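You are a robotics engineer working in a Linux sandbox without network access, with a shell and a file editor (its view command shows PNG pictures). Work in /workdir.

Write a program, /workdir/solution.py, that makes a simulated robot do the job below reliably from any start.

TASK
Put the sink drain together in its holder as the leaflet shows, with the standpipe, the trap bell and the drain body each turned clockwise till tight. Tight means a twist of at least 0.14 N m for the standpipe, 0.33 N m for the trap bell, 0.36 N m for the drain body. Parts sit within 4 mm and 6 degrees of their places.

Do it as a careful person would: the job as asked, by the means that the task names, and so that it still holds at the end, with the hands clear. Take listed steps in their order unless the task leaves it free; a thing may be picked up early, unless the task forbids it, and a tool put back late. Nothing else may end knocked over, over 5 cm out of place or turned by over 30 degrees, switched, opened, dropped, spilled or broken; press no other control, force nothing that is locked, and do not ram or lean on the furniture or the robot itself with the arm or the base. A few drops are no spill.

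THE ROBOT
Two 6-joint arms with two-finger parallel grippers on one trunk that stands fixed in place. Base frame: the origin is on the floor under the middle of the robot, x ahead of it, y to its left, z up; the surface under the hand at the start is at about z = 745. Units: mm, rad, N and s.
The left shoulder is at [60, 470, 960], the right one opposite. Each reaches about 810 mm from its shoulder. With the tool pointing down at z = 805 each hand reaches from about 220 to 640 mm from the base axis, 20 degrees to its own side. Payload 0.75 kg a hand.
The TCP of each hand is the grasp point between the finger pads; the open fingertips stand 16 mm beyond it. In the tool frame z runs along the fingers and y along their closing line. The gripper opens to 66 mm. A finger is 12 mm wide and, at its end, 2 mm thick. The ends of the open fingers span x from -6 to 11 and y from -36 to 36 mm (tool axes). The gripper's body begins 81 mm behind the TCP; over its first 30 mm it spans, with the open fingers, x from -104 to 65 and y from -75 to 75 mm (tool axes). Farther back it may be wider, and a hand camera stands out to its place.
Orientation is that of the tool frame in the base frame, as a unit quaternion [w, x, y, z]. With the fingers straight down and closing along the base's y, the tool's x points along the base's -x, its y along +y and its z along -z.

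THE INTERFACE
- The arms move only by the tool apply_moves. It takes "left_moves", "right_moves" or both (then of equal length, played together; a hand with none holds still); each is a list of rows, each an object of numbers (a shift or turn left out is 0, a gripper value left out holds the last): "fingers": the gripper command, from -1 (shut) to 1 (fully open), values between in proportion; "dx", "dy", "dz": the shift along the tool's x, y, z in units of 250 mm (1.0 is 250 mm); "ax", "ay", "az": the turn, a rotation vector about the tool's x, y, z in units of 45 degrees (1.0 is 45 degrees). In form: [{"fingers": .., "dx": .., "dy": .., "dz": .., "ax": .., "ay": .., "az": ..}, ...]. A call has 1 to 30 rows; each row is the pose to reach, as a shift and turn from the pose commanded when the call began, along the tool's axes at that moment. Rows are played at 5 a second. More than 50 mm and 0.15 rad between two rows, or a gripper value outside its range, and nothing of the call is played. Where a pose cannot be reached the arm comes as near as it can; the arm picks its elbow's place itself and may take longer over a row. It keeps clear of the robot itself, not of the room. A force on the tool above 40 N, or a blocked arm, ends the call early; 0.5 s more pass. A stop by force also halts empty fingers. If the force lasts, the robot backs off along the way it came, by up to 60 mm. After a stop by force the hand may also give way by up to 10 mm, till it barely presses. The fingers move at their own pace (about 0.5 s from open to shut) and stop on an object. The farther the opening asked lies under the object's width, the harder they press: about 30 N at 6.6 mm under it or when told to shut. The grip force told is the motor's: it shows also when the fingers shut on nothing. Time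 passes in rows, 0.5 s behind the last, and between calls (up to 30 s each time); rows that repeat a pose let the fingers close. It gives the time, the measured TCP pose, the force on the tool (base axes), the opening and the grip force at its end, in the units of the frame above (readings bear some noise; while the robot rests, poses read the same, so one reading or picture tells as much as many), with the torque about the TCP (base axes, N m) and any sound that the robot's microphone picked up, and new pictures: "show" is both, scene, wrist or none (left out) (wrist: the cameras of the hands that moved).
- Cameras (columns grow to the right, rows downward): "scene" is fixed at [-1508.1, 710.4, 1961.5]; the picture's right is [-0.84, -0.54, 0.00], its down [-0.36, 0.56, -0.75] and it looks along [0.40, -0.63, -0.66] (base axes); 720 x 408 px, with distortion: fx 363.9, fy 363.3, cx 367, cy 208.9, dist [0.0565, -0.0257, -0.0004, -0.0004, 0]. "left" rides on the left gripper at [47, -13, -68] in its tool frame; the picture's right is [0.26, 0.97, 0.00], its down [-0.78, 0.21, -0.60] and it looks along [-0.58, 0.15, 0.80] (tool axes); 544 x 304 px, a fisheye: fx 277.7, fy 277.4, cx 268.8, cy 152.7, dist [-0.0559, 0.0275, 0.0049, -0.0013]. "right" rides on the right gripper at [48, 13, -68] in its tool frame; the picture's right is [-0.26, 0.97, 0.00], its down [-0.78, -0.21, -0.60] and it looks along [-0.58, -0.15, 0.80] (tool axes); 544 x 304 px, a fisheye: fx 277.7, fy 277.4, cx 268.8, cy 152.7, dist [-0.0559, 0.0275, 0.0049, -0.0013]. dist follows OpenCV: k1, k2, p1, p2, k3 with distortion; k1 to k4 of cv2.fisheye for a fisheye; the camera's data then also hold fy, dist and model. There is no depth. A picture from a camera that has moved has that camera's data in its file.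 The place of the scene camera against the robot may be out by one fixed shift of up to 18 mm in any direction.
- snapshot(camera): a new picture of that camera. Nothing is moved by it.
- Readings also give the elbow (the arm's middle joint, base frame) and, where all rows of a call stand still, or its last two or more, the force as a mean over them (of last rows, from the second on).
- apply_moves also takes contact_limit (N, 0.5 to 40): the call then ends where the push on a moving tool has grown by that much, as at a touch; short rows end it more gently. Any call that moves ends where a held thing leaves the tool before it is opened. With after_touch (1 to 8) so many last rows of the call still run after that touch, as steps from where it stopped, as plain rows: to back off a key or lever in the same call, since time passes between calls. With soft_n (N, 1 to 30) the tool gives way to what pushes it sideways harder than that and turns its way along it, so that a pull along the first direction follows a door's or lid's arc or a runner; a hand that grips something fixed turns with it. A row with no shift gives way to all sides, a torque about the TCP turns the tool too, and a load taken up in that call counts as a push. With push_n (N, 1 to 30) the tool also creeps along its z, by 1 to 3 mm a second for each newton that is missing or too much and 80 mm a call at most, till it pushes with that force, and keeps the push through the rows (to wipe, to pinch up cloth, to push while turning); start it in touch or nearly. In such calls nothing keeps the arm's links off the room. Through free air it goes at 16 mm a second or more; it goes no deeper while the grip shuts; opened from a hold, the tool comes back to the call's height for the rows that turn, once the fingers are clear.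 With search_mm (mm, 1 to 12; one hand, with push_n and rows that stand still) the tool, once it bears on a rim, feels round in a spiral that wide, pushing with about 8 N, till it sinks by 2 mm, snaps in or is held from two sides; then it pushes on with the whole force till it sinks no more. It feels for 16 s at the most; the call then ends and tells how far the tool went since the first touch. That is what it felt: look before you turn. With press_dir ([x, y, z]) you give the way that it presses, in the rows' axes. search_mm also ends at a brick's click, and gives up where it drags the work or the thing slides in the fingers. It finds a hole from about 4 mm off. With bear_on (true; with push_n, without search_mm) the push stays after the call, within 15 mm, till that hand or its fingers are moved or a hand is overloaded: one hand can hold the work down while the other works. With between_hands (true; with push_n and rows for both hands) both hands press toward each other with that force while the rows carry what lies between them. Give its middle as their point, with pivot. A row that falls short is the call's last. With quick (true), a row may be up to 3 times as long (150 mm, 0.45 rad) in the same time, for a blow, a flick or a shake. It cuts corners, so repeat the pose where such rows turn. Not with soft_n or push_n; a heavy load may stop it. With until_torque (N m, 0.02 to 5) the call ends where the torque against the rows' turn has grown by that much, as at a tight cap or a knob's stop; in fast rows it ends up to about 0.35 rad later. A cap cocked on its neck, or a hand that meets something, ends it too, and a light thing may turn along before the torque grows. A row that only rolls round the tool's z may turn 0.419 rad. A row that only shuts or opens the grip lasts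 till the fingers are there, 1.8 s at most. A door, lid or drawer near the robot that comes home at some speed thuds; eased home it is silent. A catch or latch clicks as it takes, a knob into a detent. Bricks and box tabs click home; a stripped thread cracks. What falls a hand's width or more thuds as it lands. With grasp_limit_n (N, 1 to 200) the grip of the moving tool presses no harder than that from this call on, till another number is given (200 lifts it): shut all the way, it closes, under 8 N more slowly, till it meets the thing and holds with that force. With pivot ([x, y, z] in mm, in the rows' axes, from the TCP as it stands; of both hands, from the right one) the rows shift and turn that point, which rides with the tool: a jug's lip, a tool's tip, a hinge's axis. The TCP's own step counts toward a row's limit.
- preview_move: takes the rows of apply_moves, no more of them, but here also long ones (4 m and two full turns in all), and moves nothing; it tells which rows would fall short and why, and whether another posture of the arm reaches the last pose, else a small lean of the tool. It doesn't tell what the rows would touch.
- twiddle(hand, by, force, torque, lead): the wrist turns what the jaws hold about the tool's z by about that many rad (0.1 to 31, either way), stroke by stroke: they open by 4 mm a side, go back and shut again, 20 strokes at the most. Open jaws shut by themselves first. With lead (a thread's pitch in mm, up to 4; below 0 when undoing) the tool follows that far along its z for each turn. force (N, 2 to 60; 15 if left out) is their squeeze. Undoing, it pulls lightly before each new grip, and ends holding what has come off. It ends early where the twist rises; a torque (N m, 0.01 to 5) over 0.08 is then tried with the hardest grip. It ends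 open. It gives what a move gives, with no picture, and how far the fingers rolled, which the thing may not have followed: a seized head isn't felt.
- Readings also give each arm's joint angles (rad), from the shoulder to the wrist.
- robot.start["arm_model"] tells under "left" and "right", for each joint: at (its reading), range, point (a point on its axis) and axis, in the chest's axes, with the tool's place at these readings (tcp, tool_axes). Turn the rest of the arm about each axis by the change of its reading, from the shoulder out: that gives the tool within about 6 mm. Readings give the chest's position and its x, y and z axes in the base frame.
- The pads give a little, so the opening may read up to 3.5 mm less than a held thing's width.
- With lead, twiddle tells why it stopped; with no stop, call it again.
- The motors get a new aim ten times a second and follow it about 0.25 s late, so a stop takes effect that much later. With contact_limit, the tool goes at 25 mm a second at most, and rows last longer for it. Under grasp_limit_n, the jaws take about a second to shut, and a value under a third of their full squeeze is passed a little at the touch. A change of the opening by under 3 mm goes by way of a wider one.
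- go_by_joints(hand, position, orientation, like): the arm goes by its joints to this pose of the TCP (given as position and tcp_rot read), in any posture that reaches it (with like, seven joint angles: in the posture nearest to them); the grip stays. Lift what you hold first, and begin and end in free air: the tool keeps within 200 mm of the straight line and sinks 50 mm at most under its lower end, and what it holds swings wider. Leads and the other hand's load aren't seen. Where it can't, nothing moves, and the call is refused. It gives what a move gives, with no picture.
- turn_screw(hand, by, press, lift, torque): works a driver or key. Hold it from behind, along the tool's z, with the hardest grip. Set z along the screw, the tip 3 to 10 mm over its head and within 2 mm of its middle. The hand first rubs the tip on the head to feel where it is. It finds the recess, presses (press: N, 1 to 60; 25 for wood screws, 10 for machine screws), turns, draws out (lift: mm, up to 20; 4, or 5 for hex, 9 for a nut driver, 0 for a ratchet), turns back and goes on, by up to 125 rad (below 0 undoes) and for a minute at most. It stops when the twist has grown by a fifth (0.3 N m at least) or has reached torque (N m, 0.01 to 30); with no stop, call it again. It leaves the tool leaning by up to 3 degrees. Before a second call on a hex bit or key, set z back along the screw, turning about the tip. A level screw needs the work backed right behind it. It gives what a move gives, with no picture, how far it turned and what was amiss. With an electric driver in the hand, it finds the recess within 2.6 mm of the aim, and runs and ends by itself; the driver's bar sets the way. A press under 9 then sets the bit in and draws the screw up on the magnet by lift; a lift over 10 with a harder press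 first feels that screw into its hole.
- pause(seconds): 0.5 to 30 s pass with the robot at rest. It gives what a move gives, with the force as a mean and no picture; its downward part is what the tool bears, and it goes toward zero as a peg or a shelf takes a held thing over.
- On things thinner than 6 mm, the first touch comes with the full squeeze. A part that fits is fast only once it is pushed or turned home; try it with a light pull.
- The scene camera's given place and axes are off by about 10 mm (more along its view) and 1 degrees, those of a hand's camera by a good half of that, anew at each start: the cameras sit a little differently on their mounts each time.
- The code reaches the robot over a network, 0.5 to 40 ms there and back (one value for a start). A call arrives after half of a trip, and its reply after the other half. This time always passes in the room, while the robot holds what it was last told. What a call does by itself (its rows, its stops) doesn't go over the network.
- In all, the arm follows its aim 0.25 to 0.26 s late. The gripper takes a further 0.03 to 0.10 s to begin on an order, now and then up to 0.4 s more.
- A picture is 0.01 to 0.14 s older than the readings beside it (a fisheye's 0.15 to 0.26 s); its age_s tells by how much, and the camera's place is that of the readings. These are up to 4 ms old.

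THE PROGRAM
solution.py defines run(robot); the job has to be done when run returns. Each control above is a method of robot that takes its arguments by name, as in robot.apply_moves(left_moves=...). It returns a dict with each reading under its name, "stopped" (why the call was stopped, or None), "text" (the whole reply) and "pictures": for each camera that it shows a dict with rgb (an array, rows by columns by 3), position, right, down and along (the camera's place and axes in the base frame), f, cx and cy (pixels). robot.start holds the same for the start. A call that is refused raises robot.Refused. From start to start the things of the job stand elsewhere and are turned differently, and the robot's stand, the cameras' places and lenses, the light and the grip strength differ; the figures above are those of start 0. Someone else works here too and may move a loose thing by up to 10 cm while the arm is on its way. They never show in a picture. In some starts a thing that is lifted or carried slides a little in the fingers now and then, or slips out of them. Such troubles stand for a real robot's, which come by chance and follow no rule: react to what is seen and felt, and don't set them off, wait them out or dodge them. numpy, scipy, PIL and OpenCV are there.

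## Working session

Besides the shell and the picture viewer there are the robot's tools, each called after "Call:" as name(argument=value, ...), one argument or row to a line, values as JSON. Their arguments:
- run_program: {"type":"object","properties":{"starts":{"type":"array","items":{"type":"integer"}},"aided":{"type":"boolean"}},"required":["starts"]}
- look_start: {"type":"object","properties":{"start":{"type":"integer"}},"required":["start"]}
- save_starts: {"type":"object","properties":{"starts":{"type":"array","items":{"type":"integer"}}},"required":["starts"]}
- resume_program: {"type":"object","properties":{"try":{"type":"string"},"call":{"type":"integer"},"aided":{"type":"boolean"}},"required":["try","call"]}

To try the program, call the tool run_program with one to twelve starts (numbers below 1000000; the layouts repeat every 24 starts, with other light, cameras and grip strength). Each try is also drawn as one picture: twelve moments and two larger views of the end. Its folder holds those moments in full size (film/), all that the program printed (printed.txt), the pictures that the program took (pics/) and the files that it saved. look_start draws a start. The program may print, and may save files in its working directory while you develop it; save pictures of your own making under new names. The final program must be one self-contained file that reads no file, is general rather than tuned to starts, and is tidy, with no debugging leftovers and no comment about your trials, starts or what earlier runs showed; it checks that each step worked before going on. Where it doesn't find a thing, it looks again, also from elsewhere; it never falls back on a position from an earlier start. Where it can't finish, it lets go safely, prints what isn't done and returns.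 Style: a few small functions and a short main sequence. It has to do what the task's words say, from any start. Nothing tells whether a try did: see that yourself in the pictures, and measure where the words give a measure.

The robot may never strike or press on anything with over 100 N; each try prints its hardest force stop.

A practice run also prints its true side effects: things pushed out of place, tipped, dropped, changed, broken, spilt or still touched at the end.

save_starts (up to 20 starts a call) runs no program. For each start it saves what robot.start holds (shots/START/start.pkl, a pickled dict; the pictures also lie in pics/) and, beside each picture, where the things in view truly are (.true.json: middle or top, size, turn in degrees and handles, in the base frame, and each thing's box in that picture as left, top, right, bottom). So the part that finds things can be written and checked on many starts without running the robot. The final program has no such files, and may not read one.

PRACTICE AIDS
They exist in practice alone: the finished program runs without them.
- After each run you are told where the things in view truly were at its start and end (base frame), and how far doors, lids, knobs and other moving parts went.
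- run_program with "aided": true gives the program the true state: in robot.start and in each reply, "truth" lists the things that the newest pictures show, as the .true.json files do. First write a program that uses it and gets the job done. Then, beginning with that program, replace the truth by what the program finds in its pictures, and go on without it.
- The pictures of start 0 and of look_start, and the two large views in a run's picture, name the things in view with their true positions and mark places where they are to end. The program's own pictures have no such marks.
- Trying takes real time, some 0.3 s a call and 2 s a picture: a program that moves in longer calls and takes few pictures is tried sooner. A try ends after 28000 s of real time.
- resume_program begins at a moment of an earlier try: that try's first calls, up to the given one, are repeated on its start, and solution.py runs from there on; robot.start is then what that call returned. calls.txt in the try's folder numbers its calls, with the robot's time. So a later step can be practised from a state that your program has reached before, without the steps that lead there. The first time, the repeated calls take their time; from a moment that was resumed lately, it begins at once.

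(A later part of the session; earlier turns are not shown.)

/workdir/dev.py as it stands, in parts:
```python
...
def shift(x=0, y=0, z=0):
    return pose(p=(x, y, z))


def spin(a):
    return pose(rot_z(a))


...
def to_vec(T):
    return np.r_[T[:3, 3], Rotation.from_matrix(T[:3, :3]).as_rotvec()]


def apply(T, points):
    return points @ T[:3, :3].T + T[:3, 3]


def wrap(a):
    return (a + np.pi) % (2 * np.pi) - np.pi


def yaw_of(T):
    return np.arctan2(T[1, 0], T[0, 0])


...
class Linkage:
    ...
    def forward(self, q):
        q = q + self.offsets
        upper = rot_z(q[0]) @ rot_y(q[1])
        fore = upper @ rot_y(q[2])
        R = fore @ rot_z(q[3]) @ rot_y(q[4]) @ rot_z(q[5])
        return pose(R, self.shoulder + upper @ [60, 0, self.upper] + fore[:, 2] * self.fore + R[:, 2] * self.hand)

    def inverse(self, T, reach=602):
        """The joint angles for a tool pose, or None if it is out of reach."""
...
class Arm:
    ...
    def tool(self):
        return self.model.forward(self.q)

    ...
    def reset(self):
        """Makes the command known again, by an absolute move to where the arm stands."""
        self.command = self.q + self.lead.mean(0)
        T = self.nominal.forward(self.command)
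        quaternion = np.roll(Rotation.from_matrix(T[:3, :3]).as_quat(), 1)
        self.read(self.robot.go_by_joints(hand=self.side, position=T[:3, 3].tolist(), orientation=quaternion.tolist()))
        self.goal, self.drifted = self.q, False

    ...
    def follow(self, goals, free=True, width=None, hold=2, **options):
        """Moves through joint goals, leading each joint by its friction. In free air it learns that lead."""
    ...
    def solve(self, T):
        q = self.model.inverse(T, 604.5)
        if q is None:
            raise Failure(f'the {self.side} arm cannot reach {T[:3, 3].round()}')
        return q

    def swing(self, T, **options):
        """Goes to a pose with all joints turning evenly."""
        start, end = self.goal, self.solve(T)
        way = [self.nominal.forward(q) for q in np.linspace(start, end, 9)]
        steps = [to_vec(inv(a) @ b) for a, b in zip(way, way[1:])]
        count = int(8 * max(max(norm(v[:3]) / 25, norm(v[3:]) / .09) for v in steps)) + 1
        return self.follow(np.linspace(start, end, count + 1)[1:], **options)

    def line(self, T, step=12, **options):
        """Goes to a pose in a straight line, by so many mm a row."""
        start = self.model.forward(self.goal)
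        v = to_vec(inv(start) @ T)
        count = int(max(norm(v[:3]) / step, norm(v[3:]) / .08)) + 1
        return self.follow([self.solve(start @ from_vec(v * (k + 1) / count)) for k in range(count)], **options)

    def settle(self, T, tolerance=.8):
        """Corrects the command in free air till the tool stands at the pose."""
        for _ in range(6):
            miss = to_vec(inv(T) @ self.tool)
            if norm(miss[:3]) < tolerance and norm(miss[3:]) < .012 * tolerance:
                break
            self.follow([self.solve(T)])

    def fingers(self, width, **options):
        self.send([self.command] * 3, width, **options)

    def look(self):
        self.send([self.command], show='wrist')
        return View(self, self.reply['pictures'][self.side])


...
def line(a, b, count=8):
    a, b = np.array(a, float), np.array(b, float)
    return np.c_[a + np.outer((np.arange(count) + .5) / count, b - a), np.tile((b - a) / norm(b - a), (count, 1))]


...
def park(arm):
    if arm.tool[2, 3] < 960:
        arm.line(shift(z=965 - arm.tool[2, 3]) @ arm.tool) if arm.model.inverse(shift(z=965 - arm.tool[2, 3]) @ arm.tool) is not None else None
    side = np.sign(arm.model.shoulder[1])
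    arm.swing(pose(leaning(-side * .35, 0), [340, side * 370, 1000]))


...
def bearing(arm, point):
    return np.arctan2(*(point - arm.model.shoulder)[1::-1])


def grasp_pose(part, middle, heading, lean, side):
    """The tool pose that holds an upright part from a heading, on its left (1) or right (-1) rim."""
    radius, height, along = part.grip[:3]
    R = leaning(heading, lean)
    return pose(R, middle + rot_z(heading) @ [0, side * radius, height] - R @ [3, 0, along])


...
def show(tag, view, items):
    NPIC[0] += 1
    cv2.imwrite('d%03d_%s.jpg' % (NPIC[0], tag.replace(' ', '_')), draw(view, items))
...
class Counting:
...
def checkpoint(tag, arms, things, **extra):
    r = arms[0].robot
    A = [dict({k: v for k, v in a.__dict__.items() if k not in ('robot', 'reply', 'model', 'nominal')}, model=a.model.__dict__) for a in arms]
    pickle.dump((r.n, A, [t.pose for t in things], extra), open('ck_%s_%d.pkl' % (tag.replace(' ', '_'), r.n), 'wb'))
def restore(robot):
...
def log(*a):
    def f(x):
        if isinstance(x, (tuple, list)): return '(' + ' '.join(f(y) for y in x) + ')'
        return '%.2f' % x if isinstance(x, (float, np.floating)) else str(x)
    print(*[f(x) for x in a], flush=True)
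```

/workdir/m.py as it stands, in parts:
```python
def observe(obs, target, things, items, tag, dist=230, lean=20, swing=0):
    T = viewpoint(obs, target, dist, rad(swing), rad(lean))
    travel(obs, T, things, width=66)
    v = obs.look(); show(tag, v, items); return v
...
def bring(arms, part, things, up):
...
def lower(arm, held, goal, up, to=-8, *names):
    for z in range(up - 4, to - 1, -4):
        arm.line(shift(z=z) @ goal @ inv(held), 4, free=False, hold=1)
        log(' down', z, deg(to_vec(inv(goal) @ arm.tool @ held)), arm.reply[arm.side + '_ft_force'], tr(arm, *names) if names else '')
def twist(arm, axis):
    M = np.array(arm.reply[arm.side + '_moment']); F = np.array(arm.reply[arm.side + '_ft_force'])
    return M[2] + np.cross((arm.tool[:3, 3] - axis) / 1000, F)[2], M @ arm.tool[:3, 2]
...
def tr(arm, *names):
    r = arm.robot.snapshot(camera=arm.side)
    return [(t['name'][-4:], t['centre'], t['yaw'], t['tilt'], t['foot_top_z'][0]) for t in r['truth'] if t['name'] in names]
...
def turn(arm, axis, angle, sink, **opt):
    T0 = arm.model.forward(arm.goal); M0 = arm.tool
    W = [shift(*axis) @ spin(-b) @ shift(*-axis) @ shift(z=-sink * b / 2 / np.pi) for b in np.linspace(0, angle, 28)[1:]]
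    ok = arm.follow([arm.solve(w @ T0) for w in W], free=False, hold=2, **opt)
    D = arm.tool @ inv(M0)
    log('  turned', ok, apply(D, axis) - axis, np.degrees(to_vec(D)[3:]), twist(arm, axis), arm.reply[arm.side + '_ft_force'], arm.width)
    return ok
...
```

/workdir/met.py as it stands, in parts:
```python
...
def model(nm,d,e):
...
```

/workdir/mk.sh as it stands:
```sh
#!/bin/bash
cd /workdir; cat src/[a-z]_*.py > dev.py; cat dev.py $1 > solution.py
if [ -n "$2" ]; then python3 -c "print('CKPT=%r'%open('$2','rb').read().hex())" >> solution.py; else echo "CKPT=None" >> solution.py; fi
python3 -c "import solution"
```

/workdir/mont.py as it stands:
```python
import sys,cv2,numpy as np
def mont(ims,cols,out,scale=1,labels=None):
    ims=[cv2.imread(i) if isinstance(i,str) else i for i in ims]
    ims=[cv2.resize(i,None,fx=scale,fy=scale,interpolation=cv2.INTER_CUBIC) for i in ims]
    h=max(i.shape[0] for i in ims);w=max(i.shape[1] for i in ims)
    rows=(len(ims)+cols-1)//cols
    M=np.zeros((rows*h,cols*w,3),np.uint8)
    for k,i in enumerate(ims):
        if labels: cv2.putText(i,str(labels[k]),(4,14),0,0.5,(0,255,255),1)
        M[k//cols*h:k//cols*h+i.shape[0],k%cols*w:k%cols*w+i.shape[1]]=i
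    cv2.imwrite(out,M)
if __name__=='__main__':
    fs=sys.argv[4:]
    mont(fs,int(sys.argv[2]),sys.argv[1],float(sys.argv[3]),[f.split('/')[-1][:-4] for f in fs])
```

```bash
cd /workdir; cat runs/015_start0/printed.txt | cut -c1-200 | head -12
```

```text
 down 3 [-0.69  0.89  3.23  0.25  0.01 -0.14] (2.30 -4.60 3.90) ((bell (441.00 -9.00 831.00) -41.00 2 801.00))
 down -1 [-0.46 -0.27  0.38  0.06 -0.04 -0.27] (1.10 -5.50 7.10) ((bell (440.00 -10.00 828.00) -41.00 1 799.00))
 down -5 [ 0.76  0.21  0.05  0.02 -0.43 -0.08] (3.80 -8.70 10.80) ((bell (441.00 -10.00 828.00) -41.00 0 799.00))
  turned True [-0.28  0.34 -0.28] [ -0.16   0.18 -17.74] (0.12 -0.04) (8.70 -14.70 1.70) 56.90
((bell (441.00 -10.00 828.00) -59.00 0 799.00))
  turned True [-0.06  0.07 -0.48] [  0.02  -0.14 -17.36] (0.08 -0.10) (8.50 -12.90 2.50) 56.90
((bell (441.00 -11.00 827.00) -76.00 0 798.00))
  turned True [ 0.26 -0.56 -0.01] [  0.43   0.01 -18.25] (0.07 -0.08) (-14.50 16.00 2.90) 56.90
((bell (441.00 -11.00 828.00) -94.00 1 798.00))
  turned True [ 0.44 -0.31  0.23] [ -0.27  -0.04 -17.79] (0.24 -0.17) (-13.70 15.50 3.10) 56.90
((bell (441.00 -12.00 827.00) -112.00 1 798.00))
  turned True [ 0.4   0.43 -0.72] [  0.01   0.23 -17.36] (0.49 -0.41) (-15.80 15.30 3.30) 56.90
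```

```bash
cd /workdir
cat > m5.py <<'E'
def run(robot):
    robot=Counting(robot)
    arms,things,ex=restore(robot);holder=things[0];part=things[3];arm=arms[0];goal=ex['goal']
    arm.fingers(66);arm.line(shift(z=40)@arm.tool);arm.reset()
    axis=goal[:3,3]
    part.grip=(0,50,9,6,30)
    G=grasp_pose(part,axis-[0,0,2],rad(3),rad(30),0)
    arm.swing(shift(z=25)@G,width=30);arm.settle(shift(z=25)@G);v=arm.look();show('fin',v,[(part,goal@shift(z=-2))])
    arm.line(G,6);arm.settle(G);arm.fingers(0);log(arm.width,tr(arm,'trap bell'))
    checkpoint('fin',arms,things,goal=goal)
    arm.line(shift(z=-3)@arm.tool,free=False)
    for k in range(12):
        arm.follow([arm.solve(shift(*axis) @ spin(-rad(a)) @ shift(*-axis)@arm.model.forward(arm.goal)) for a in (2,4)],free=False,hold=3)
        log(4*k+4,twist(arm,axis),arm.width,arm.reply['left_ft_force'],np.degrees(to_vec(arm.tool@inv(G))[3:]),apply(arm.tool@inv(G),axis)-axis,tr(arm,'trap bell','trap cup'))
E
cat exp.py m5.py > m.py; ./mk.sh m.py runs/014_start0/ck_belltight_335.pkl
```

```text
(no output)
```

Call:
resume_program(
  try="014_start0",
  call=335,
  aided=true,
)

```text
start 0: the program ran to its end; ended at 597 s after 45 calls; force stops 0; side effects: dr bell is still touched; picture: runs/016_start0/film.png
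truly, at the start (base frame, mm): trap cup middle [439.0, 241.0, 778.0], turned -63.0 degrees; gasket middle [332.0, -247.0, 759.0], turned -71.0 degrees; strainer basket middle [485.0, -254.0, 763.0], turned -119.0 degrees; splash guard middle [289.0, -50.0, 758.0], turned 99.0 degrees; standpipe middle [438.0, -141.0, 767.0], turned 175.0 degrees; trap bell middle [295.0, 65.0, 774.0], turned -94.0 degrees; drain body middle [647.0, -311.0, 792.0], turned -16.0 degrees; gasket rest middle [332.0, -247.0, 751.0], turned -71.0 degrees; leaflet middle [716.0, 66.0, 878.0], turned -85.0 degrees; valve plate middle [361.0, -515.0, 750.0], turned -90.0 degrees; dark post middle [525.0, -555.0, 824.0], turned -90.0 degrees; pale post middle [585.0, -555.0, 827.0], turned -90.0 degrees
truly, at the end (base frame, mm): trap cup middle [440.0, -23.0, 792.0], turned -92.0 degrees; gasket middle [332.0, -247.0, 759.0], turned -71.0 degrees; strainer basket middle [485.0, -254.0, 763.0], turned -119.0 degrees; splash guard middle [289.0, -50.0, 758.0], turned 99.0 degrees; trap bell middle [440.0, -7.0, 828.0], turned -178.0 degrees; drain body middle [647.0, -311.0, 792.0], turned -16.0 degrees; leaflet middle [716.0, 66.0, 878.0], turned -85.0 degrees; gasket rest middle [332.0, -247.0, 751.0], turned -71.0 degrees; valve plate middle [361.0, -515.0, 750.0], turned -90.0 degrees; dark post middle [525.0, -555.0, 824.0], turned -90.0 degrees; pale post middle [585.0, -555.0, 827.0], turned -90.0 degrees; dark post middle [525.0, -615.0, 824.0], turned -90.0 degrees; wide ring plate middle [349.0, -665.0, 750.0], turned 90.0 degrees; pale post middle [585.0, -615.0, 827.0], turned -90.0 degrees; dark post middle [525.0, -675.0, 824.0], turned -90.0 degrees; post holder middle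 [555.0, -615.0, 762.0], turned -90.0 degrees
4.80 ((bell (440.00 -10.00 826.00) -176.00 0 797.00))
4 (0.45 -0.25) 5.00 (12.50 -21.20 -0.40) [-1.5   0.08 -2.06] [0.67 0.17 3.5 ] (( cup (440.00 -23.00 790.00) -91.00 0 757.00) (bell (440.00 -9.00 826.00) -177.00 0 797.00))
8 (0.64 -0.41) 5.90 (11.50 -20.90 -0.30) [-1.92  0.33 -5.33] [ 0.56 -0.24  3.53] (( cup (440.00 -23.00 790.00) -91.00 0 757.00) (bell (440.00 -9.00 826.00) -177.00 0 797.00))
12 (0.71 -0.47) 6.50 (9.90 -19.30 -0.40) [-1.97  0.42 -9.1 ] [ 0.28 -0.15  3.68] (( cup (440.00 -23.00 790.00) -91.00 1 757.00) (bell (440.00 -9.00 826.00) -177.00 1 797.00))
16 (0.60 -0.52) 7.70 (6.70 -11.70 -1.40) [ -2.06   0.33 -12.91] [ 0.   -0.2   3.74] (( cup (440.00 -23.00 791.00) -91.00 1 757.00) (bell (440.00 -9.00 826.00) -177.00 1 797.00))
20 (0.92 -0.62) 9.20 (9.50 -18.00 0.50) [ -2.15   0.51 -16.61] [-0.28  0.04  3.63] (( cup (440.00 -23.00 791.00) -92.00 1 757.00) (bell (440.00 -9.00 827.00) -177.00 1 797.00))
24 (1.01 -0.67) 10.40 (11.10 -18.20 0.10) [ -2.42   0.58 -20.28] [-0.12 -0.14  3.87] (( cup (440.00 -23.00 791.00) -92.00 1 756.00) (bell (440.00 -9.00 827.00) -178.00 1 797.00))
28 (1.07 -0.77) 11.70 (11.30 -18.50 0.30) [ -2.63   0.67 -23.99] [-0.22 -0.05  3.97] (( cup (440.00 -23.00 791.00) -92.00 1 756.00) (bell (440.00 -9.00 827.00) -178.00 1 797.00))
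32 (1.16 -0.88) 13.30 (11.00 -17.50 0.50) [ -3.09   0.86 -27.46] [-0.14 -0.12  4.18] (( cup (440.00 -23.00 791.00) -92.00 2 756.00) (bell (440.00 -8.00 827.00) -178.00 2 797.00))
36 (1.24 -1.03) 14.90 (6.80 -11.80 -1.00) [ -3.48   0.86 -30.87] [ 0.07 -0.13  4.48] (( cup (440.00 -23.00 792.00) -92.00 2 756.00) (bell (440.00 -8.00 827.00) -178.00 2 797.00))
40 (1.48 -1.20) 16.40 (11.40 -17.60 0.50) [ -3.5    1.12 -33.98] [0.22 0.28 4.67] (( cup (440.00 -23.00 792.00) -92.00 2 756.00) (bell (440.00 -8.00 827.00) -178.00 2 797.00))
44 (1.65 -1.39) 18.50 (11.90 -17.50 0.40) [ -4.17   1.38 -37.28] [0.18 0.08 4.85] (( cup (440.00 -23.00 792.00) -92.00 2 756.00) (bell (440.00 -8.00 828.00) -178.00 2 797.00))
48 (1.68 -1.44) 20.50 (9.10 -12.40 -1.40) [ -4.46   1.33 -41.16] [0.68 0.17 5.25] (( cup (440.00 -23.00 792.00) -92.00 2 756.00) (bell (440.00 -7.00 828.00) -178.00 2 797.00))
```

```bash
cd /workdir
ls runs/016_start0/*.pkl; cat > m5.py <<'E'
def run(robot):
    robot=Counting(robot)
    arms,things,ex=restore(robot);holder=things[0];arm=arms[0];goal=ex['goal']
    turn(arm,goal[:3,3],rad(25),0,until_torque=.55)
    arm.fingers(30);arm.line(shift(z=40)@arm.tool);arm.reset();things[3].pose=goal@shift(z=-2);park(arm)
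    checkpoint('belled',arms,things)
    part=things[4];part.seat=78
    arm,held,goal=bring(arms,part,things,40)
    checkpoint('gasketup',arms,things,held=held,goal=goal,arm=arms.index(arm))
    obs=arms[1-arms.index(arm)]
    observe(obs,goal[:3,3],things,[(part,arm.tool@held),(things[1],things[1].pose)],'obs',260,30)
    log(tr(arm,'gasket','trap cup'))
    arm.line(shift(z=8)@goal@inv(held),8);arm.settle(shift(z=8)@goal@inv(held))
    log(tr(arm,'gasket','trap cup'));v=obs.look();show('obs',v,[(part,arm.tool@held),(things[1],things[1].pose)])
    checkpoint('gasketlow',arms,things,held=held,goal=goal,arm=arms.index(arm))
    arm.line(shift(z=3)@goal@inv(held),3,free=False)
    log(tr(arm,'gasket','trap cup'));v=obs.look();show('obs',v,[(part,arm.tool@held),(things[1],things[1].pose)])
    arm.fingers(18);log(tr(arm,'gasket','trap cup'))
    arm.line(shift(z=40)@arm.tool)
    log(tr(arm,'gasket','trap cup'));v=obs.look();show('obs',v,[(part,goal@shift(z=-16)),(things[1],things[1].pose)])
    part.pose=goal@shift(z=-16)
    park(arm);park(obs)
    checkpoint('gasketed',arms,things)
E
cat exp.py m5.py > m.py; ./mk.sh m.py runs/016_start0/ck_fin*.pkl
```

```text
runs/016_start0/ck_fin_355.pkl
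```

Call:
resume_program(
  try="016_start0",
  call=355,
  aided=true,
)

```text
start 0: the program ran to its end; ended at 658 s after 45 calls; force stops 0; side effects: none; picture: runs/017_start0/film.png
truly, at the start (base frame, mm): trap cup middle [439.0, 241.0, 778.0], turned -63.0 degrees; gasket middle [332.0, -247.0, 759.0], turned -71.0 degrees; strainer basket middle [485.0, -254.0, 763.0], turned -119.0 degrees; splash guard middle [289.0, -50.0, 758.0], turned 99.0 degrees; standpipe middle [438.0, -141.0, 767.0], turned 175.0 degrees; trap bell middle [295.0, 65.0, 774.0], turned -94.0 degrees; drain body middle [647.0, -311.0, 792.0], turned -16.0 degrees; gasket rest middle [332.0, -247.0, 751.0], turned -71.0 degrees; leaflet middle [716.0, 66.0, 878.0], turned -85.0 degrees; valve plate middle [361.0, -515.0, 750.0], turned -90.0 degrees; dark post middle [525.0, -555.0, 824.0], turned -90.0 degrees; pale post middle [585.0, -555.0, 827.0], turned -90.0 degrees
truly, at the end (base frame, mm): trap cup middle [440.0, -23.0, 790.0], turned -91.0 degrees; gasket middle [439.0, -9.0, 809.0], turned -38.0 degrees; strainer basket middle [485.0, -254.0, 763.0], turned -119.0 degrees; splash guard middle [289.0, -50.0, 758.0], turned 99.0 degrees; trap bell middle [440.0, -9.0, 826.0], turned -177.0 degrees; drain body middle [647.0, -311.0, 792.0], turned -16.0 degrees; gasket rest middle [332.0, -247.0, 751.0], turned -70.0 degrees; valve plate middle [361.0, -515.0, 750.0], turned -90.0 degrees; dark post middle [525.0, -555.0, 824.0], turned -90.0 degrees; pale post middle [585.0, -555.0, 827.0], turned -90.0 degrees; dark post middle [525.0, -615.0, 824.0], turned -90.0 degrees; pale post middle [585.0, -615.0, 827.0], turned -90.0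 degrees; wide ring plate middle [349.0, -665.0, 750.0], turned 90.0 degrees; dark post middle [525.0, -675.0, 824.0], turned -90.0 degrees; post holder middle [555.0, -615.0, 762.0], turned -90.0 degrees; pale post middle [585.0, -675.0, 827.0], turned -90.0 degrees
  turned True [-0.69  0.89  0.81] [ -1.73   0.91 -21.89] (1.07 -0.77) (10.20 -17.30 -0.20) 10.60
gasket right [19.   50.33 25.  ] 1
 seen 0.92 90 [ 1.17 -0.16  0.29 -0.06 -0.02  0.  ]
 at [-0.12 -0.15  0.38  0.03  0.12 -0.21]
 shut 6.40 30.30 [-1.52  0.21  0.29 -0.02 -0.27 -0.14]
 held 6.40 0.97 39 [-0.1   0.47  1.24 -0.11 -1.52  0.  ]
 held 6.40 0.97 38 [-0.03  0.04  0.2   0.02 -0.22 -0.  ]
(( cup (440.00 -23.00 790.00) -91.00 0 757.00) (sket (441.00 -10.00 865.00) -38.00 0 862.00))
(( cup (440.00 -23.00 790.00) -91.00 0 757.00) (sket (441.00 -11.00 833.00) -38.00 0 830.00))
(( cup (440.00 -23.00 790.00) -91.00 0 757.00) (sket (442.00 -9.00 829.00) -38.00 0 826.00))
(( cup (440.00 -23.00 790.00) -91.00 0 757.00) (sket (439.00 -9.00 809.00) -38.00 0 807.00))
(( cup (440.00 -23.00 790.00) -91.00 0 757.00) (sket (439.00 -9.00 809.00) -38.00 0 807.00))
```

```bash
cd /workdir; cat > lastpics.sh <<'E'
#!/bin/bash
d=$(ls -d runs/*/ | tail -1); [ -n "$3" ] && d=$3; python3 mont.py v/a.png ${1:-3} ${2:-0.6} $d/d*.jpg; ls $d/*.pkl 2>/dev/null
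E
chmod +x lastpics.sh; ./lastpics.sh
```

```text
runs/017_start0//ck_belled_361.pkl
runs/017_start0//ck_gasketed_400.pkl
runs/017_start0//ck_gasketlow_388.pkl
runs/017_start0//ck_gasketup_380.pkl
```

View /workdir/v/a.png

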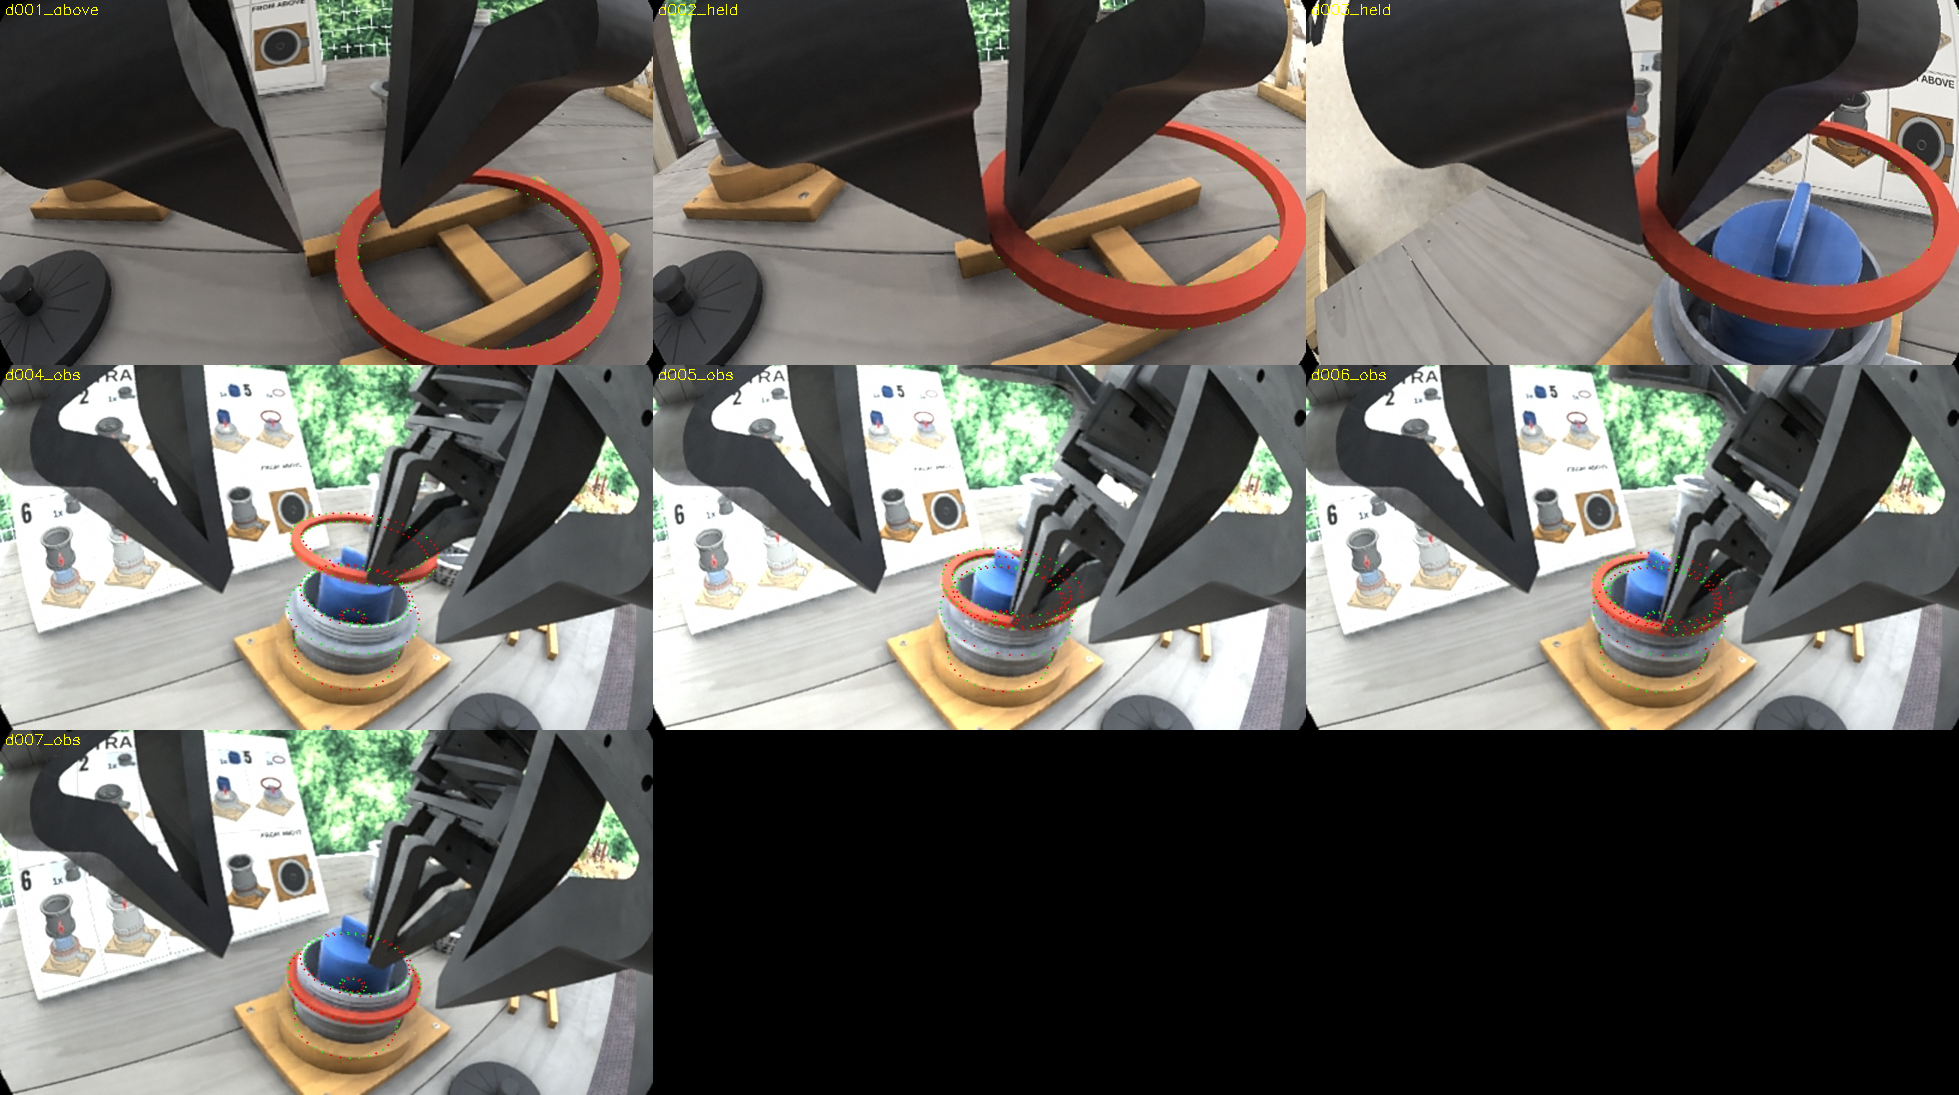

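```bash
cd /workdir
cat > m5.py <<'E'
def run(robot):
    robot=Counting(robot)
    arms,things,ex=restore(robot);holder=things[0]
    part=things[5];part.seat=78
    arm,held,goal=bring(arms,part,things,45)
    checkpoint('bodyup',arms,things,held=held,goal=goal,arm=arms.index(arm))
    obs=arms[1-arms.index(arm)]
    observe(obs,goal[:3,3]+[0,0,40],things,[(part,arm.tool@held),(things[1],things[1].pose)],'obs',260,30)
    log(tr(arm,'drain body','trap cup'))
    arm.line(shift(z=8)@goal@inv(held),8);arm.settle(shift(z=8)@goal@inv(held))
    log(tr(arm,'drain body','trap cup'));v=obs.look();show('obs',v,[(part,arm.tool@held),(things[1],things[1].pose)])
    checkpoint('bodylow',arms,things,held=held,goal=goal,arm=arms.index(arm))
    lower(arm,held,goal,8,-12,'drain body')
    v=obs.look();show('obs',v,[(part,arm.tool@held),(things[1],things[1].pose)])
E
cat exp.py m5.py > m.py; ./mk.sh m.py runs/017_start0/ck_gasketed_400.pkl
```

```text
(no output)
```

Call:
resume_program(
  try="017_start0",
  call=400,
  aided=true,
)

```text
start 0: the program ran to its end; ended at 726 s after 53 calls; force stops 0; side effects: dr body is still touched; picture: runs/018_start0/film.png
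truly, at the start (base frame, mm): trap cup middle [439.0, 241.0, 778.0], turned -63.0 degrees; gasket middle [332.0, -247.0, 759.0], turned -71.0 degrees; strainer basket middle [485.0, -254.0, 763.0], turned -119.0 degrees; splash guard middle [289.0, -50.0, 758.0], turned 99.0 degrees; standpipe middle [438.0, -141.0, 767.0], turned 175.0 degrees; trap bell middle [295.0, 65.0, 774.0], turned -94.0 degrees; drain body middle [647.0, -311.0, 792.0], turned -16.0 degrees; gasket rest middle [332.0, -247.0, 751.0], turned -71.0 degrees; leaflet middle [716.0, 66.0, 878.0], turned -85.0 degrees; valve plate middle [361.0, -515.0, 750.0], turned -90.0 degrees; dark post middle [525.0, -555.0, 824.0], turned -90.0 degrees; pale post middle [585.0, -555.0, 827.0], turned -90.0 degrees
truly, at the end (base frame, mm): trap cup middle [440.0, -23.0, 790.0], turned -90.0 degrees; gasket middle [439.0, -9.0, 809.0], turned -38.0 degrees; strainer basket middle [485.0, -254.0, 763.0], turned -119.0 degrees; splash guard middle [289.0, -50.0, 758.0], turned 99.0 degrees; trap bell middle [440.0, -9.0, 826.0], turned -176.0 degrees; drain body middle [440.0, -9.0, 861.0], turned 19.0 degrees; leaflet middle [716.0, 66.0, 878.0], turned -85.0 degrees; gasket rest middle [332.0, -247.0, 751.0], turned -70.0 degrees
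drain body right [15.14 50.33 25.  ] 1
 seen 0.86 102 [ 0.51 -1.26 -0.47 -0.04  0.09  0.  ]
 at [-0.87 -0.08 -0.22  0.08 -0.03  0.16]
 shut 11.50 30.40 [-1.12 -0.11 -0.22  0.05 -0.15  0.19]
 held 11.50 0.82 34 [-0.74  0.7  -0.49  0.24 -0.25 -0.  ]
 held 11.50 0.94 35 [ 0.23  0.02 -0.68  0.15  0.05  0.  ]
(( cup (440.00 -23.00 790.00) -91.00 0 757.00) (body (439.00 -11.00 915.00) 19.00 1 866.00))
(( cup (440.00 -23.00 790.00) -91.00 0 757.00) (body (439.00 -10.00 879.00) 19.00 1 830.00))
 down 4 [-0.63 -0.03  2.83 -0.08  0.2  -0.03] (-0.60 2.00 2.40) ((body (439.00 -9.00 873.00) 19.00 1 824.00))
 down 0 [-0.37  0.95 -0.41  0.09  0.09  0.08] (3.00 2.20 3.00) ((body (439.00 -9.00 870.00) 19.00 1 821.00))
 down -4 [ 0.69  0.52 -2.59 -0.   -0.19  0.42] (1.20 1.80 2.90) ((body (439.00 -9.00 868.00) 19.00 1 819.00))
 down -8 [-0.15  0.22 -7.92  0.03  0.05 -0.03] (2.10 1.70 3.80) ((body (440.00 -9.00 863.00) 19.00 1 815.00))
 down -12 [  0.62   0.8  -10.06   0.12  -0.12   0.01] (2.10 3.60 6.30) ((body (440.00 -9.00 861.00) 19.00 0 814.00))
```

```bash
cd /workdir; ./lastpics.sh
```

```text
runs/018_start0//ck_bodylow_442.pkl
runs/018_start0//ck_bodyup_430.pkl
```

View /workdir/v/a.png

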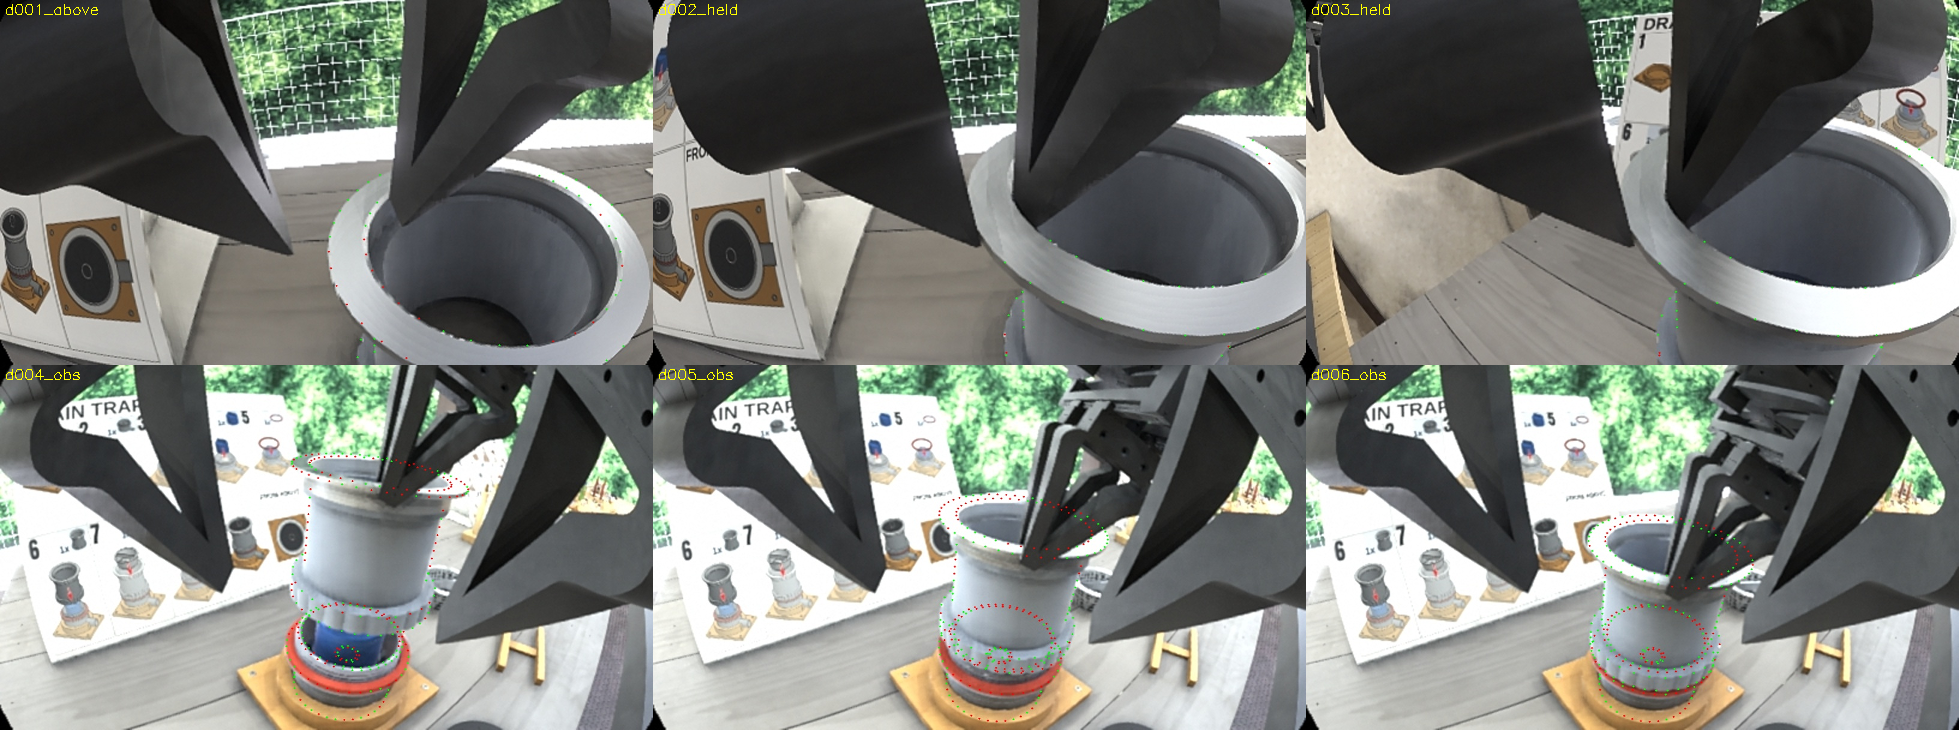

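```bash
cd /workdir; cat >> exp.py <<'E'
def orbit(arm, axis, angle, sink=0, **opt):
    T0 = arm.model.forward(arm.goal)
    n = max(2, int(abs(angle) / rad(4.5)))
    return arm.follow([arm.solve(shift(*axis) @ spin(b) @ shift(*-axis) @ shift(z=sink * b / 2 / np.pi) @ T0) for b in np.linspace(0, angle, n + 1)[1:]], **opt)
def report(arm, axis, G, *names):
    D = arm.tool @ inv(G); C = arm.model.forward(arm.goal) @ inv(G)
    log('  %.0f' % np.degrees(yaw_of(C)), apply(D, axis) - axis, np.degrees(to_vec(inv(C) @ D)[3:]), twist(arm, axis), arm.reply[arm.side + '_ft_force'], arm.width, tr(arm, *names))
E
cat > m5.py <<'E'
def run(robot):
    robot=Counting(robot)
    arms,things,ex=restore(robot);holder=things[0];arm=arms[ex['arm']];held=ex['held'];goal=ex['goal']@shift(z=-9)
    part=things[5];axis=goal[:3,3]
    arm.line(shift(z=-5)@goal@inv(held),4,free=False)
    G=goal@inv(held);h=bearing(arm,axis)
    for k in range(3):
        orbit(arm,axis,rad(-18),2,free=False);report(arm,axis,G,'drain body')
    for k in range(5):
        arm.fingers(30);log(tr(arm,'drain body'))
        G=grasp_pose(part,axis,h+rad(50),rad(30),1)
        arm.line(shift(z=4)@arm.model.forward(arm.goal))
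        orbit(arm,axis,wrap(yaw_of(G)-yaw_of(arm.tool)));arm.settle(G);arm.fingers(0)
        log('stroke',k,robot.n,tr(arm,'drain body'))
        checkpoint('body',arms,things,goal=goal,arm=1)
        arm.line(shift(z=-3)@arm.tool,free=False)
        for j in range(5):
            orbit(arm,axis,rad(-20),2,free=False);report(arm,axis,G,'drain body')
            if abs(twist(arm,axis)[1])>.5 or arm.width>13: return
E
cat exp.py m5.py > m.py; ./mk.sh m.py runs/018_start0/ck_bodylow_442.pkl
```

```text
(no output)
```

Call:
resume_program(
  try="018_start0",
  call=442,
  aided=true,
)

```text
start 0: the program crashed; ended at 726 s after 5 calls; force stops 0; side effects: dr body is still touched; picture: runs/019_start0/film.png
truly, at the start (base frame, mm): trap cup middle [439.0, 241.0, 778.0], turned -63.0 degrees; gasket middle [332.0, -247.0, 759.0], turned -71.0 degrees; strainer basket middle [485.0, -254.0, 763.0], turned -119.0 degrees; splash guard middle [289.0, -50.0, 758.0], turned 99.0 degrees; standpipe middle [438.0, -141.0, 767.0], turned 175.0 degrees; trap bell middle [295.0, 65.0, 774.0], turned -94.0 degrees; drain body middle [647.0, -311.0, 792.0], turned -16.0 degrees; gasket rest middle [332.0, -247.0, 751.0], turned -71.0 degrees; leaflet middle [716.0, 66.0, 878.0], turned -85.0 degrees; valve plate middle [361.0, -515.0, 750.0], turned -90.0 degrees; dark post middle [525.0, -555.0, 824.0], turned -90.0 degrees; pale post middle [585.0, -555.0, 827.0], turned -90.0 degrees
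truly, at the end (base frame, mm): trap cup middle [440.0, -23.0, 790.0], turned -90.0 degrees; gasket middle [439.0, -9.0, 810.0], turned -38.0 degrees; strainer basket middle [485.0, -254.0, 763.0], turned -119.0 degrees; splash guard middle [289.0, -50.0, 758.0], turned 99.0 degrees; trap bell middle [440.0, -9.0, 826.0], turned -176.0 degrees; drain body middle [440.0, -9.0, 861.0], turned -17.0 degrees; leaflet middle [716.0, 66.0, 878.0], turned -85.0 degrees; gasket rest middle [332.0, -247.0, 751.0], turned -70.0 degrees
  -18 [ 0.4   1.79 -1.45] [ 0.54 -0.02  0.5 ] (0.96 -0.03) (-10.40 -16.60 1.70) 11.60 ((body (440.00 -9.00 861.00) 1.00 0 814.00))
  -36 [ 0.19  1.65 -2.07] [0.38 0.15 0.13] (0.96 0.03) (-12.50 -21.10 0.10) 11.60 ((body (440.00 -9.00 861.00) -17.00 0 814.00))
Traceback (most recent call last):
  File "solution.py", line 812, in run
    orbit(arm,axis,rad(-18),2,free=False);report(arm,axis,G,'drain body')
    ~~~~~^^^^^^^^^^^^^^^^^^^^^^^^^^^^^^^^
  File "solution.py", line 801, in orbit
    return arm.follow([arm.solve(shift(*axis) @ spin(b) @ shift(*-axis) @ shift(z=sink * b / 2 / np.pi) @ T0) for b in np.linspace(0, angle, n + 1)[1:]], **opt)
                       ~~~~~~~~~^^^^^^^^^^^^^^^^^^^^^^^^^^^^^^^^^^^^^^^^^^^^^^^^^^^^^^^^^^^^^^^^^^^^^^^^^^^^^
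  File "solution.py", line 188, in solve
    raise Failure(f'the {self.side} arm cannot reach {T[:3, 3].round()}')
<run_path>.Failure: the right arm cannot reach [440.  42. 912.]
```

```bash
cd /workdir; cat runs/019_start0/printed.txt | cut -c1-200 | head -24; ls runs/019_start0/*.pkl
```

```text
  -18 [ 0.4   1.79 -1.45] [ 0.54 -0.02  0.5 ] (0.96 -0.03) (-10.40 -16.60 1.70) 11.60 ((body (440.00 -9.00 861.00) 1.00 0 814.00))
  -36 [ 0.19  1.65 -2.07] [0.38 0.15 0.13] (0.96 0.03) (-12.50 -21.10 0.10) 11.60 ((body (440.00 -9.00 861.00) -17.00 0 814.00))
Traceback (most recent call last):
  File "solution.py", line 812, in run
    orbit(arm,axis,rad(-18),2,free=False);report(arm,axis,G,'drain body')
    ~~~~~^^^^^^^^^^^^^^^^^^^^^^^^^^^^^^^^
  File "solution.py", line 801, in orbit
    return arm.follow([arm.solve(shift(*axis) @ spin(b) @ shift(*-axis) @ shift(z=sink * b / 2 / np.pi) @ T0) for b in np.linspace(0, angle, n + 1)[1:]], **opt)
                       ~~~~~~~~~^^^^^^^^^^^^^^^^^^^^^^^^^^^^^^^^^^^^^^^^^^^^^^^^^^^^^^^^^^^^^^^^^^^^^^^^^^^^^
  File "solution.py", line 188, in solve
    raise Failure(f'the {self.side} arm cannot reach {T[:3, 3].round()}')
<run_path>.Failure: the right arm cannot reach [440.  42. 912.]ls: cannot access 'runs/019_start0/*.pkl': No such file or directory
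```

```bash
cd /workdir; cat >> exp.py <<'E'
def span(arm, part, centre, lean, side):
    h = bearing(arm, centre) + side * np.arctan2(part.grip[0], 200 * np.sin(lean))
    ok = lambda a: arm.model.inverse(grasp_pose(part, centre, h + rad(a), lean, side), 600) is not None
    ends = []
    for s in (1, -1):
        a = 0
        while a < 70 and ok(s * (a + 5)): a += 5
        ends.append(h + s * rad(a))
    return ends
E
cat > m5.py <<'E'
def run(robot):
    robot=Counting(robot)
    arms,things,ex=restore(robot);holder=things[0];arm=arms[ex['arm']];held=ex['held'];goal=ex['goal']@shift(z=-9)
    part=things[5];axis=goal[:3,3]
    arm.line(shift(z=-5)@goal@inv(held),4,free=False)
    G=goal@inv(held);h=bearing(arm,axis)
    for k in range(2):
        orbit(arm,axis,rad(-18),2,free=False);report(arm,axis,G,'drain body')
    hi,lo=span(arm,part,axis,rad(30),1);log(np.degrees([hi,lo]))
    for k in range(4):
        arm.fingers(30);log(tr(arm,'drain body'))
        arm.goal=arm.q
        G=grasp_pose(part,axis,hi,rad(30),1)
        arm.line(shift(z=3)@grasp_pose(part,axis,yaw_of(arm.tool)+np.pi,rad(30),1))
        orbit(arm,axis,wrap(yaw_of(G)-yaw_of(arm.tool)));arm.settle(G);log(tr(arm,'drain body'));arm.fingers(0)
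        log('stroke',k,robot.n,tr(arm,'drain body'))
        checkpoint('body',arms,things,goal=goal,arm=1)
        arm.line(shift(z=-3)@arm.tool,free=False)
        for j in range(6):
            orbit(arm,axis,(lo-hi)/6,2,free=False);report(arm,axis,G,'drain body')
            if abs(twist(arm,axis)[1])>.5 or arm.width>13: return
E
cat exp.py m5.py > m.py; ./mk.sh m.py runs/018_start0/ck_bodylow_442.pkl
```

```text
(no output)
```

Call:
resume_program(
  try="018_start0",
  call=442,
  aided=true,
)

```text
start 0: the program ran to its end; ended at 775 s after 45 calls; force stops 0; side effects: dr body is still touched; picture: runs/020_start0/film.png
truly, at the start (base frame, mm): trap cup middle [439.0, 241.0, 778.0], turned -63.0 degrees; gasket middle [332.0, -247.0, 759.0], turned -71.0 degrees; strainer basket middle [485.0, -254.0, 763.0], turned -119.0 degrees; splash guard middle [289.0, -50.0, 758.0], turned 99.0 degrees; standpipe middle [438.0, -141.0, 767.0], turned 175.0 degrees; trap bell middle [295.0, 65.0, 774.0], turned -94.0 degrees; drain body middle [647.0, -311.0, 792.0], turned -16.0 degrees; gasket rest middle [332.0, -247.0, 751.0], turned -71.0 degrees; leaflet middle [716.0, 66.0, 878.0], turned -85.0 degrees; valve plate middle [361.0, -515.0, 750.0], turned -90.0 degrees; dark post middle [525.0, -555.0, 824.0], turned -90.0 degrees; pale post middle [585.0, -555.0, 827.0], turned -90.0 degrees
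truly, at the end (base frame, mm): trap cup middle [440.0, -24.0, 790.0], turned -92.0 degrees; gasket middle [440.0, -10.0, 810.0], turned -39.0 degrees; strainer basket middle [485.0, -254.0, 763.0], turned -119.0 degrees; splash guard middle [289.0, -50.0, 758.0], turned 99.0 degrees; drain body middle [441.0, -10.0, 860.0], turned -169.0 degrees; gasket rest middle [332.0, -247.0, 751.0], turned -70.0 degrees; leaflet middle [716.0, 66.0, 878.0], turned -85.0 degrees
  -18 [ 0.6   1.49 -1.39] [ 0.42 -0.18  0.3 ] (1.08 -0.06) (-11.80 -17.00 1.60) 11.60 ((body (440.00 -9.00 861.00) 1.00 0 814.00))
  -36 [ 0.79  1.53 -1.72] [0.37 0.15 0.6 ] (0.97 -0.01) (-13.10 -21.80 0.10) 11.60 ((body (440.00 -9.00 861.00) -17.00 0 813.00))
[148.7   8.7]
((body (440.00 -9.00 861.00) -17.00 0 814.00))
((body (440.00 -9.00 861.00) -17.00 0 814.00))
stroke 0 456 ((body (440.00 -10.00 861.00) -17.00 0 813.00))
  -23 [1.85 0.77 0.45] [ 0.57 -0.35  0.13] (0.17 -0.03) (16.60 12.70 -1.50) 11.20 ((body (440.00 -11.00 861.00) -40.00 0 813.00))
  -46 [1.97 0.14 0.49] [ 0.6  -0.42  0.47] (-0.10 -0.10) (9.20 7.30 -3.80) 11.30 ((body (440.00 -11.00 861.00) -63.00 0 813.00))
  -70 [ 1.98 -0.43  0.07] [ 0.48 -0.06  0.17] (-0.64 -0.01) (12.60 12.60 -2.70) 11.30 ((body (440.00 -11.00 861.00) -87.00 0 813.00))
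  -93 [ 1.87 -0.51 -0.65] [0.08 0.15 0.42] (0.87 -0.09) (-6.70 -12.70 0.90) 11.30 ((body (441.00 -10.00 860.00) -110.00 0 813.00))
  -116 [ 1.44 -1.2  -0.86] [ 0.16 -0.2   0.42] (0.95 -0.00) (-8.50 -15.10 -0.20) 11.30 ((body (440.00 -10.00 860.00) -133.00 0 812.00))
  -140 [ 0.64 -1.55 -1.61] [-0.23 -0.24  0.31] (0.42 -0.12) (-3.50 -9.20 1.30) 11.30 ((body (441.00 -10.00 860.00) -157.00 0 812.00))
((body (441.00 -10.00 860.00) -157.00 0 812.00))
cut short right None (right hand out of reach, approached as far as the arm can: row 1 (row 1: the arm would meet the other arm; short by 4.0 mm and 0.0 rad))
((body (441.00 -10.00 860.00) -157.00 0 812.00))
stroke 1 483 ((body (439.00 -11.00 860.00) -156.00 0 812.00))
  -23 [ 7.4  -4.06 -4.  ] [ 1.2 -1.3  1.6] (1.14 -0.58) (18.00 7.80 3.00) 12.40 ((body (441.00 -10.00 860.00) -169.00 0 812.00))
```

```bash
cd /workdir; cat runs/020_start0/printed.txt | cut -c1-200 | head -24; ls runs/020_start0/*.pkl
```

```text
  -18 [ 0.6   1.49 -1.39] [ 0.42 -0.18  0.3 ] (1.08 -0.06) (-11.80 -17.00 1.60) 11.60 ((body (440.00 -9.00 861.00) 1.00 0 814.00))
  -36 [ 0.79  1.53 -1.72] [0.37 0.15 0.6 ] (0.97 -0.01) (-13.10 -21.80 0.10) 11.60 ((body (440.00 -9.00 861.00) -17.00 0 813.00))
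[148.7   8.7]
((body (440.00 -9.00 861.00) -17.00 0 814.00))
((body (440.00 -9.00 861.00) -17.00 0 814.00))
stroke 0 456 ((body (440.00 -10.00 861.00) -17.00 0 813.00))
  -23 [1.85 0.77 0.45] [ 0.57 -0.35  0.13] (0.17 -0.03) (16.60 12.70 -1.50) 11.20 ((body (440.00 -11.00 861.00) -40.00 0 813.00))
  -46 [1.97 0.14 0.49] [ 0.6  -0.42  0.47] (-0.10 -0.10) (9.20 7.30 -3.80) 11.30 ((body (440.00 -11.00 861.00) -63.00 0 813.00))
  -70 [ 1.98 -0.43  0.07] [ 0.48 -0.06  0.17] (-0.64 -0.01) (12.60 12.60 -2.70) 11.30 ((body (440.00 -11.00 861.00) -87.00 0 813.00))
  -93 [ 1.87 -0.51 -0.65] [0.08 0.15 0.42] (0.87 -0.09) (-6.70 -12.70 0.90) 11.30 ((body (441.00 -10.00 860.00) -110.00 0 813.00))
  -116 [ 1.44 -1.2  -0.86] [ 0.16 -0.2   0.42] (0.95 -0.00) (-8.50 -15.10 -0.20) 11.30 ((body (440.00 -10.00 860.00) -133.00 0 812.00))
  -140 [ 0.64 -1.55 -1.61] [-0.23 -0.24  0.31] (0.42 -0.12) (-3.50 -9.20 1.30) 11.30 ((body (441.00 -10.00 860.00) -157.00 0 812.00))
((body (441.00 -10.00 860.00) -157.00 0 812.00))
cut short right None (right hand out of reach, approached as far as the arm can: row 1 (row 1: the arm would meet the other arm; short by 4.0 mm and 0.0 rad))
((body (441.00 -10.00 860.00) -157.00 0 812.00))
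stroke 1 483 ((body (439.00 -11.00 860.00) -156.00 0 812.00))
  -23 [ 7.4  -4.06 -4.  ] [ 1.2 -1.3  1.6] (1.14 -0.58) (18.00 7.80 3.00) 12.40 ((body (441.00 -10.00 860.00) -169.00 0 812.00))
runs/020_start0/ck_body_457.pkl
runs/020_start0/ck_body_484.pkl
```

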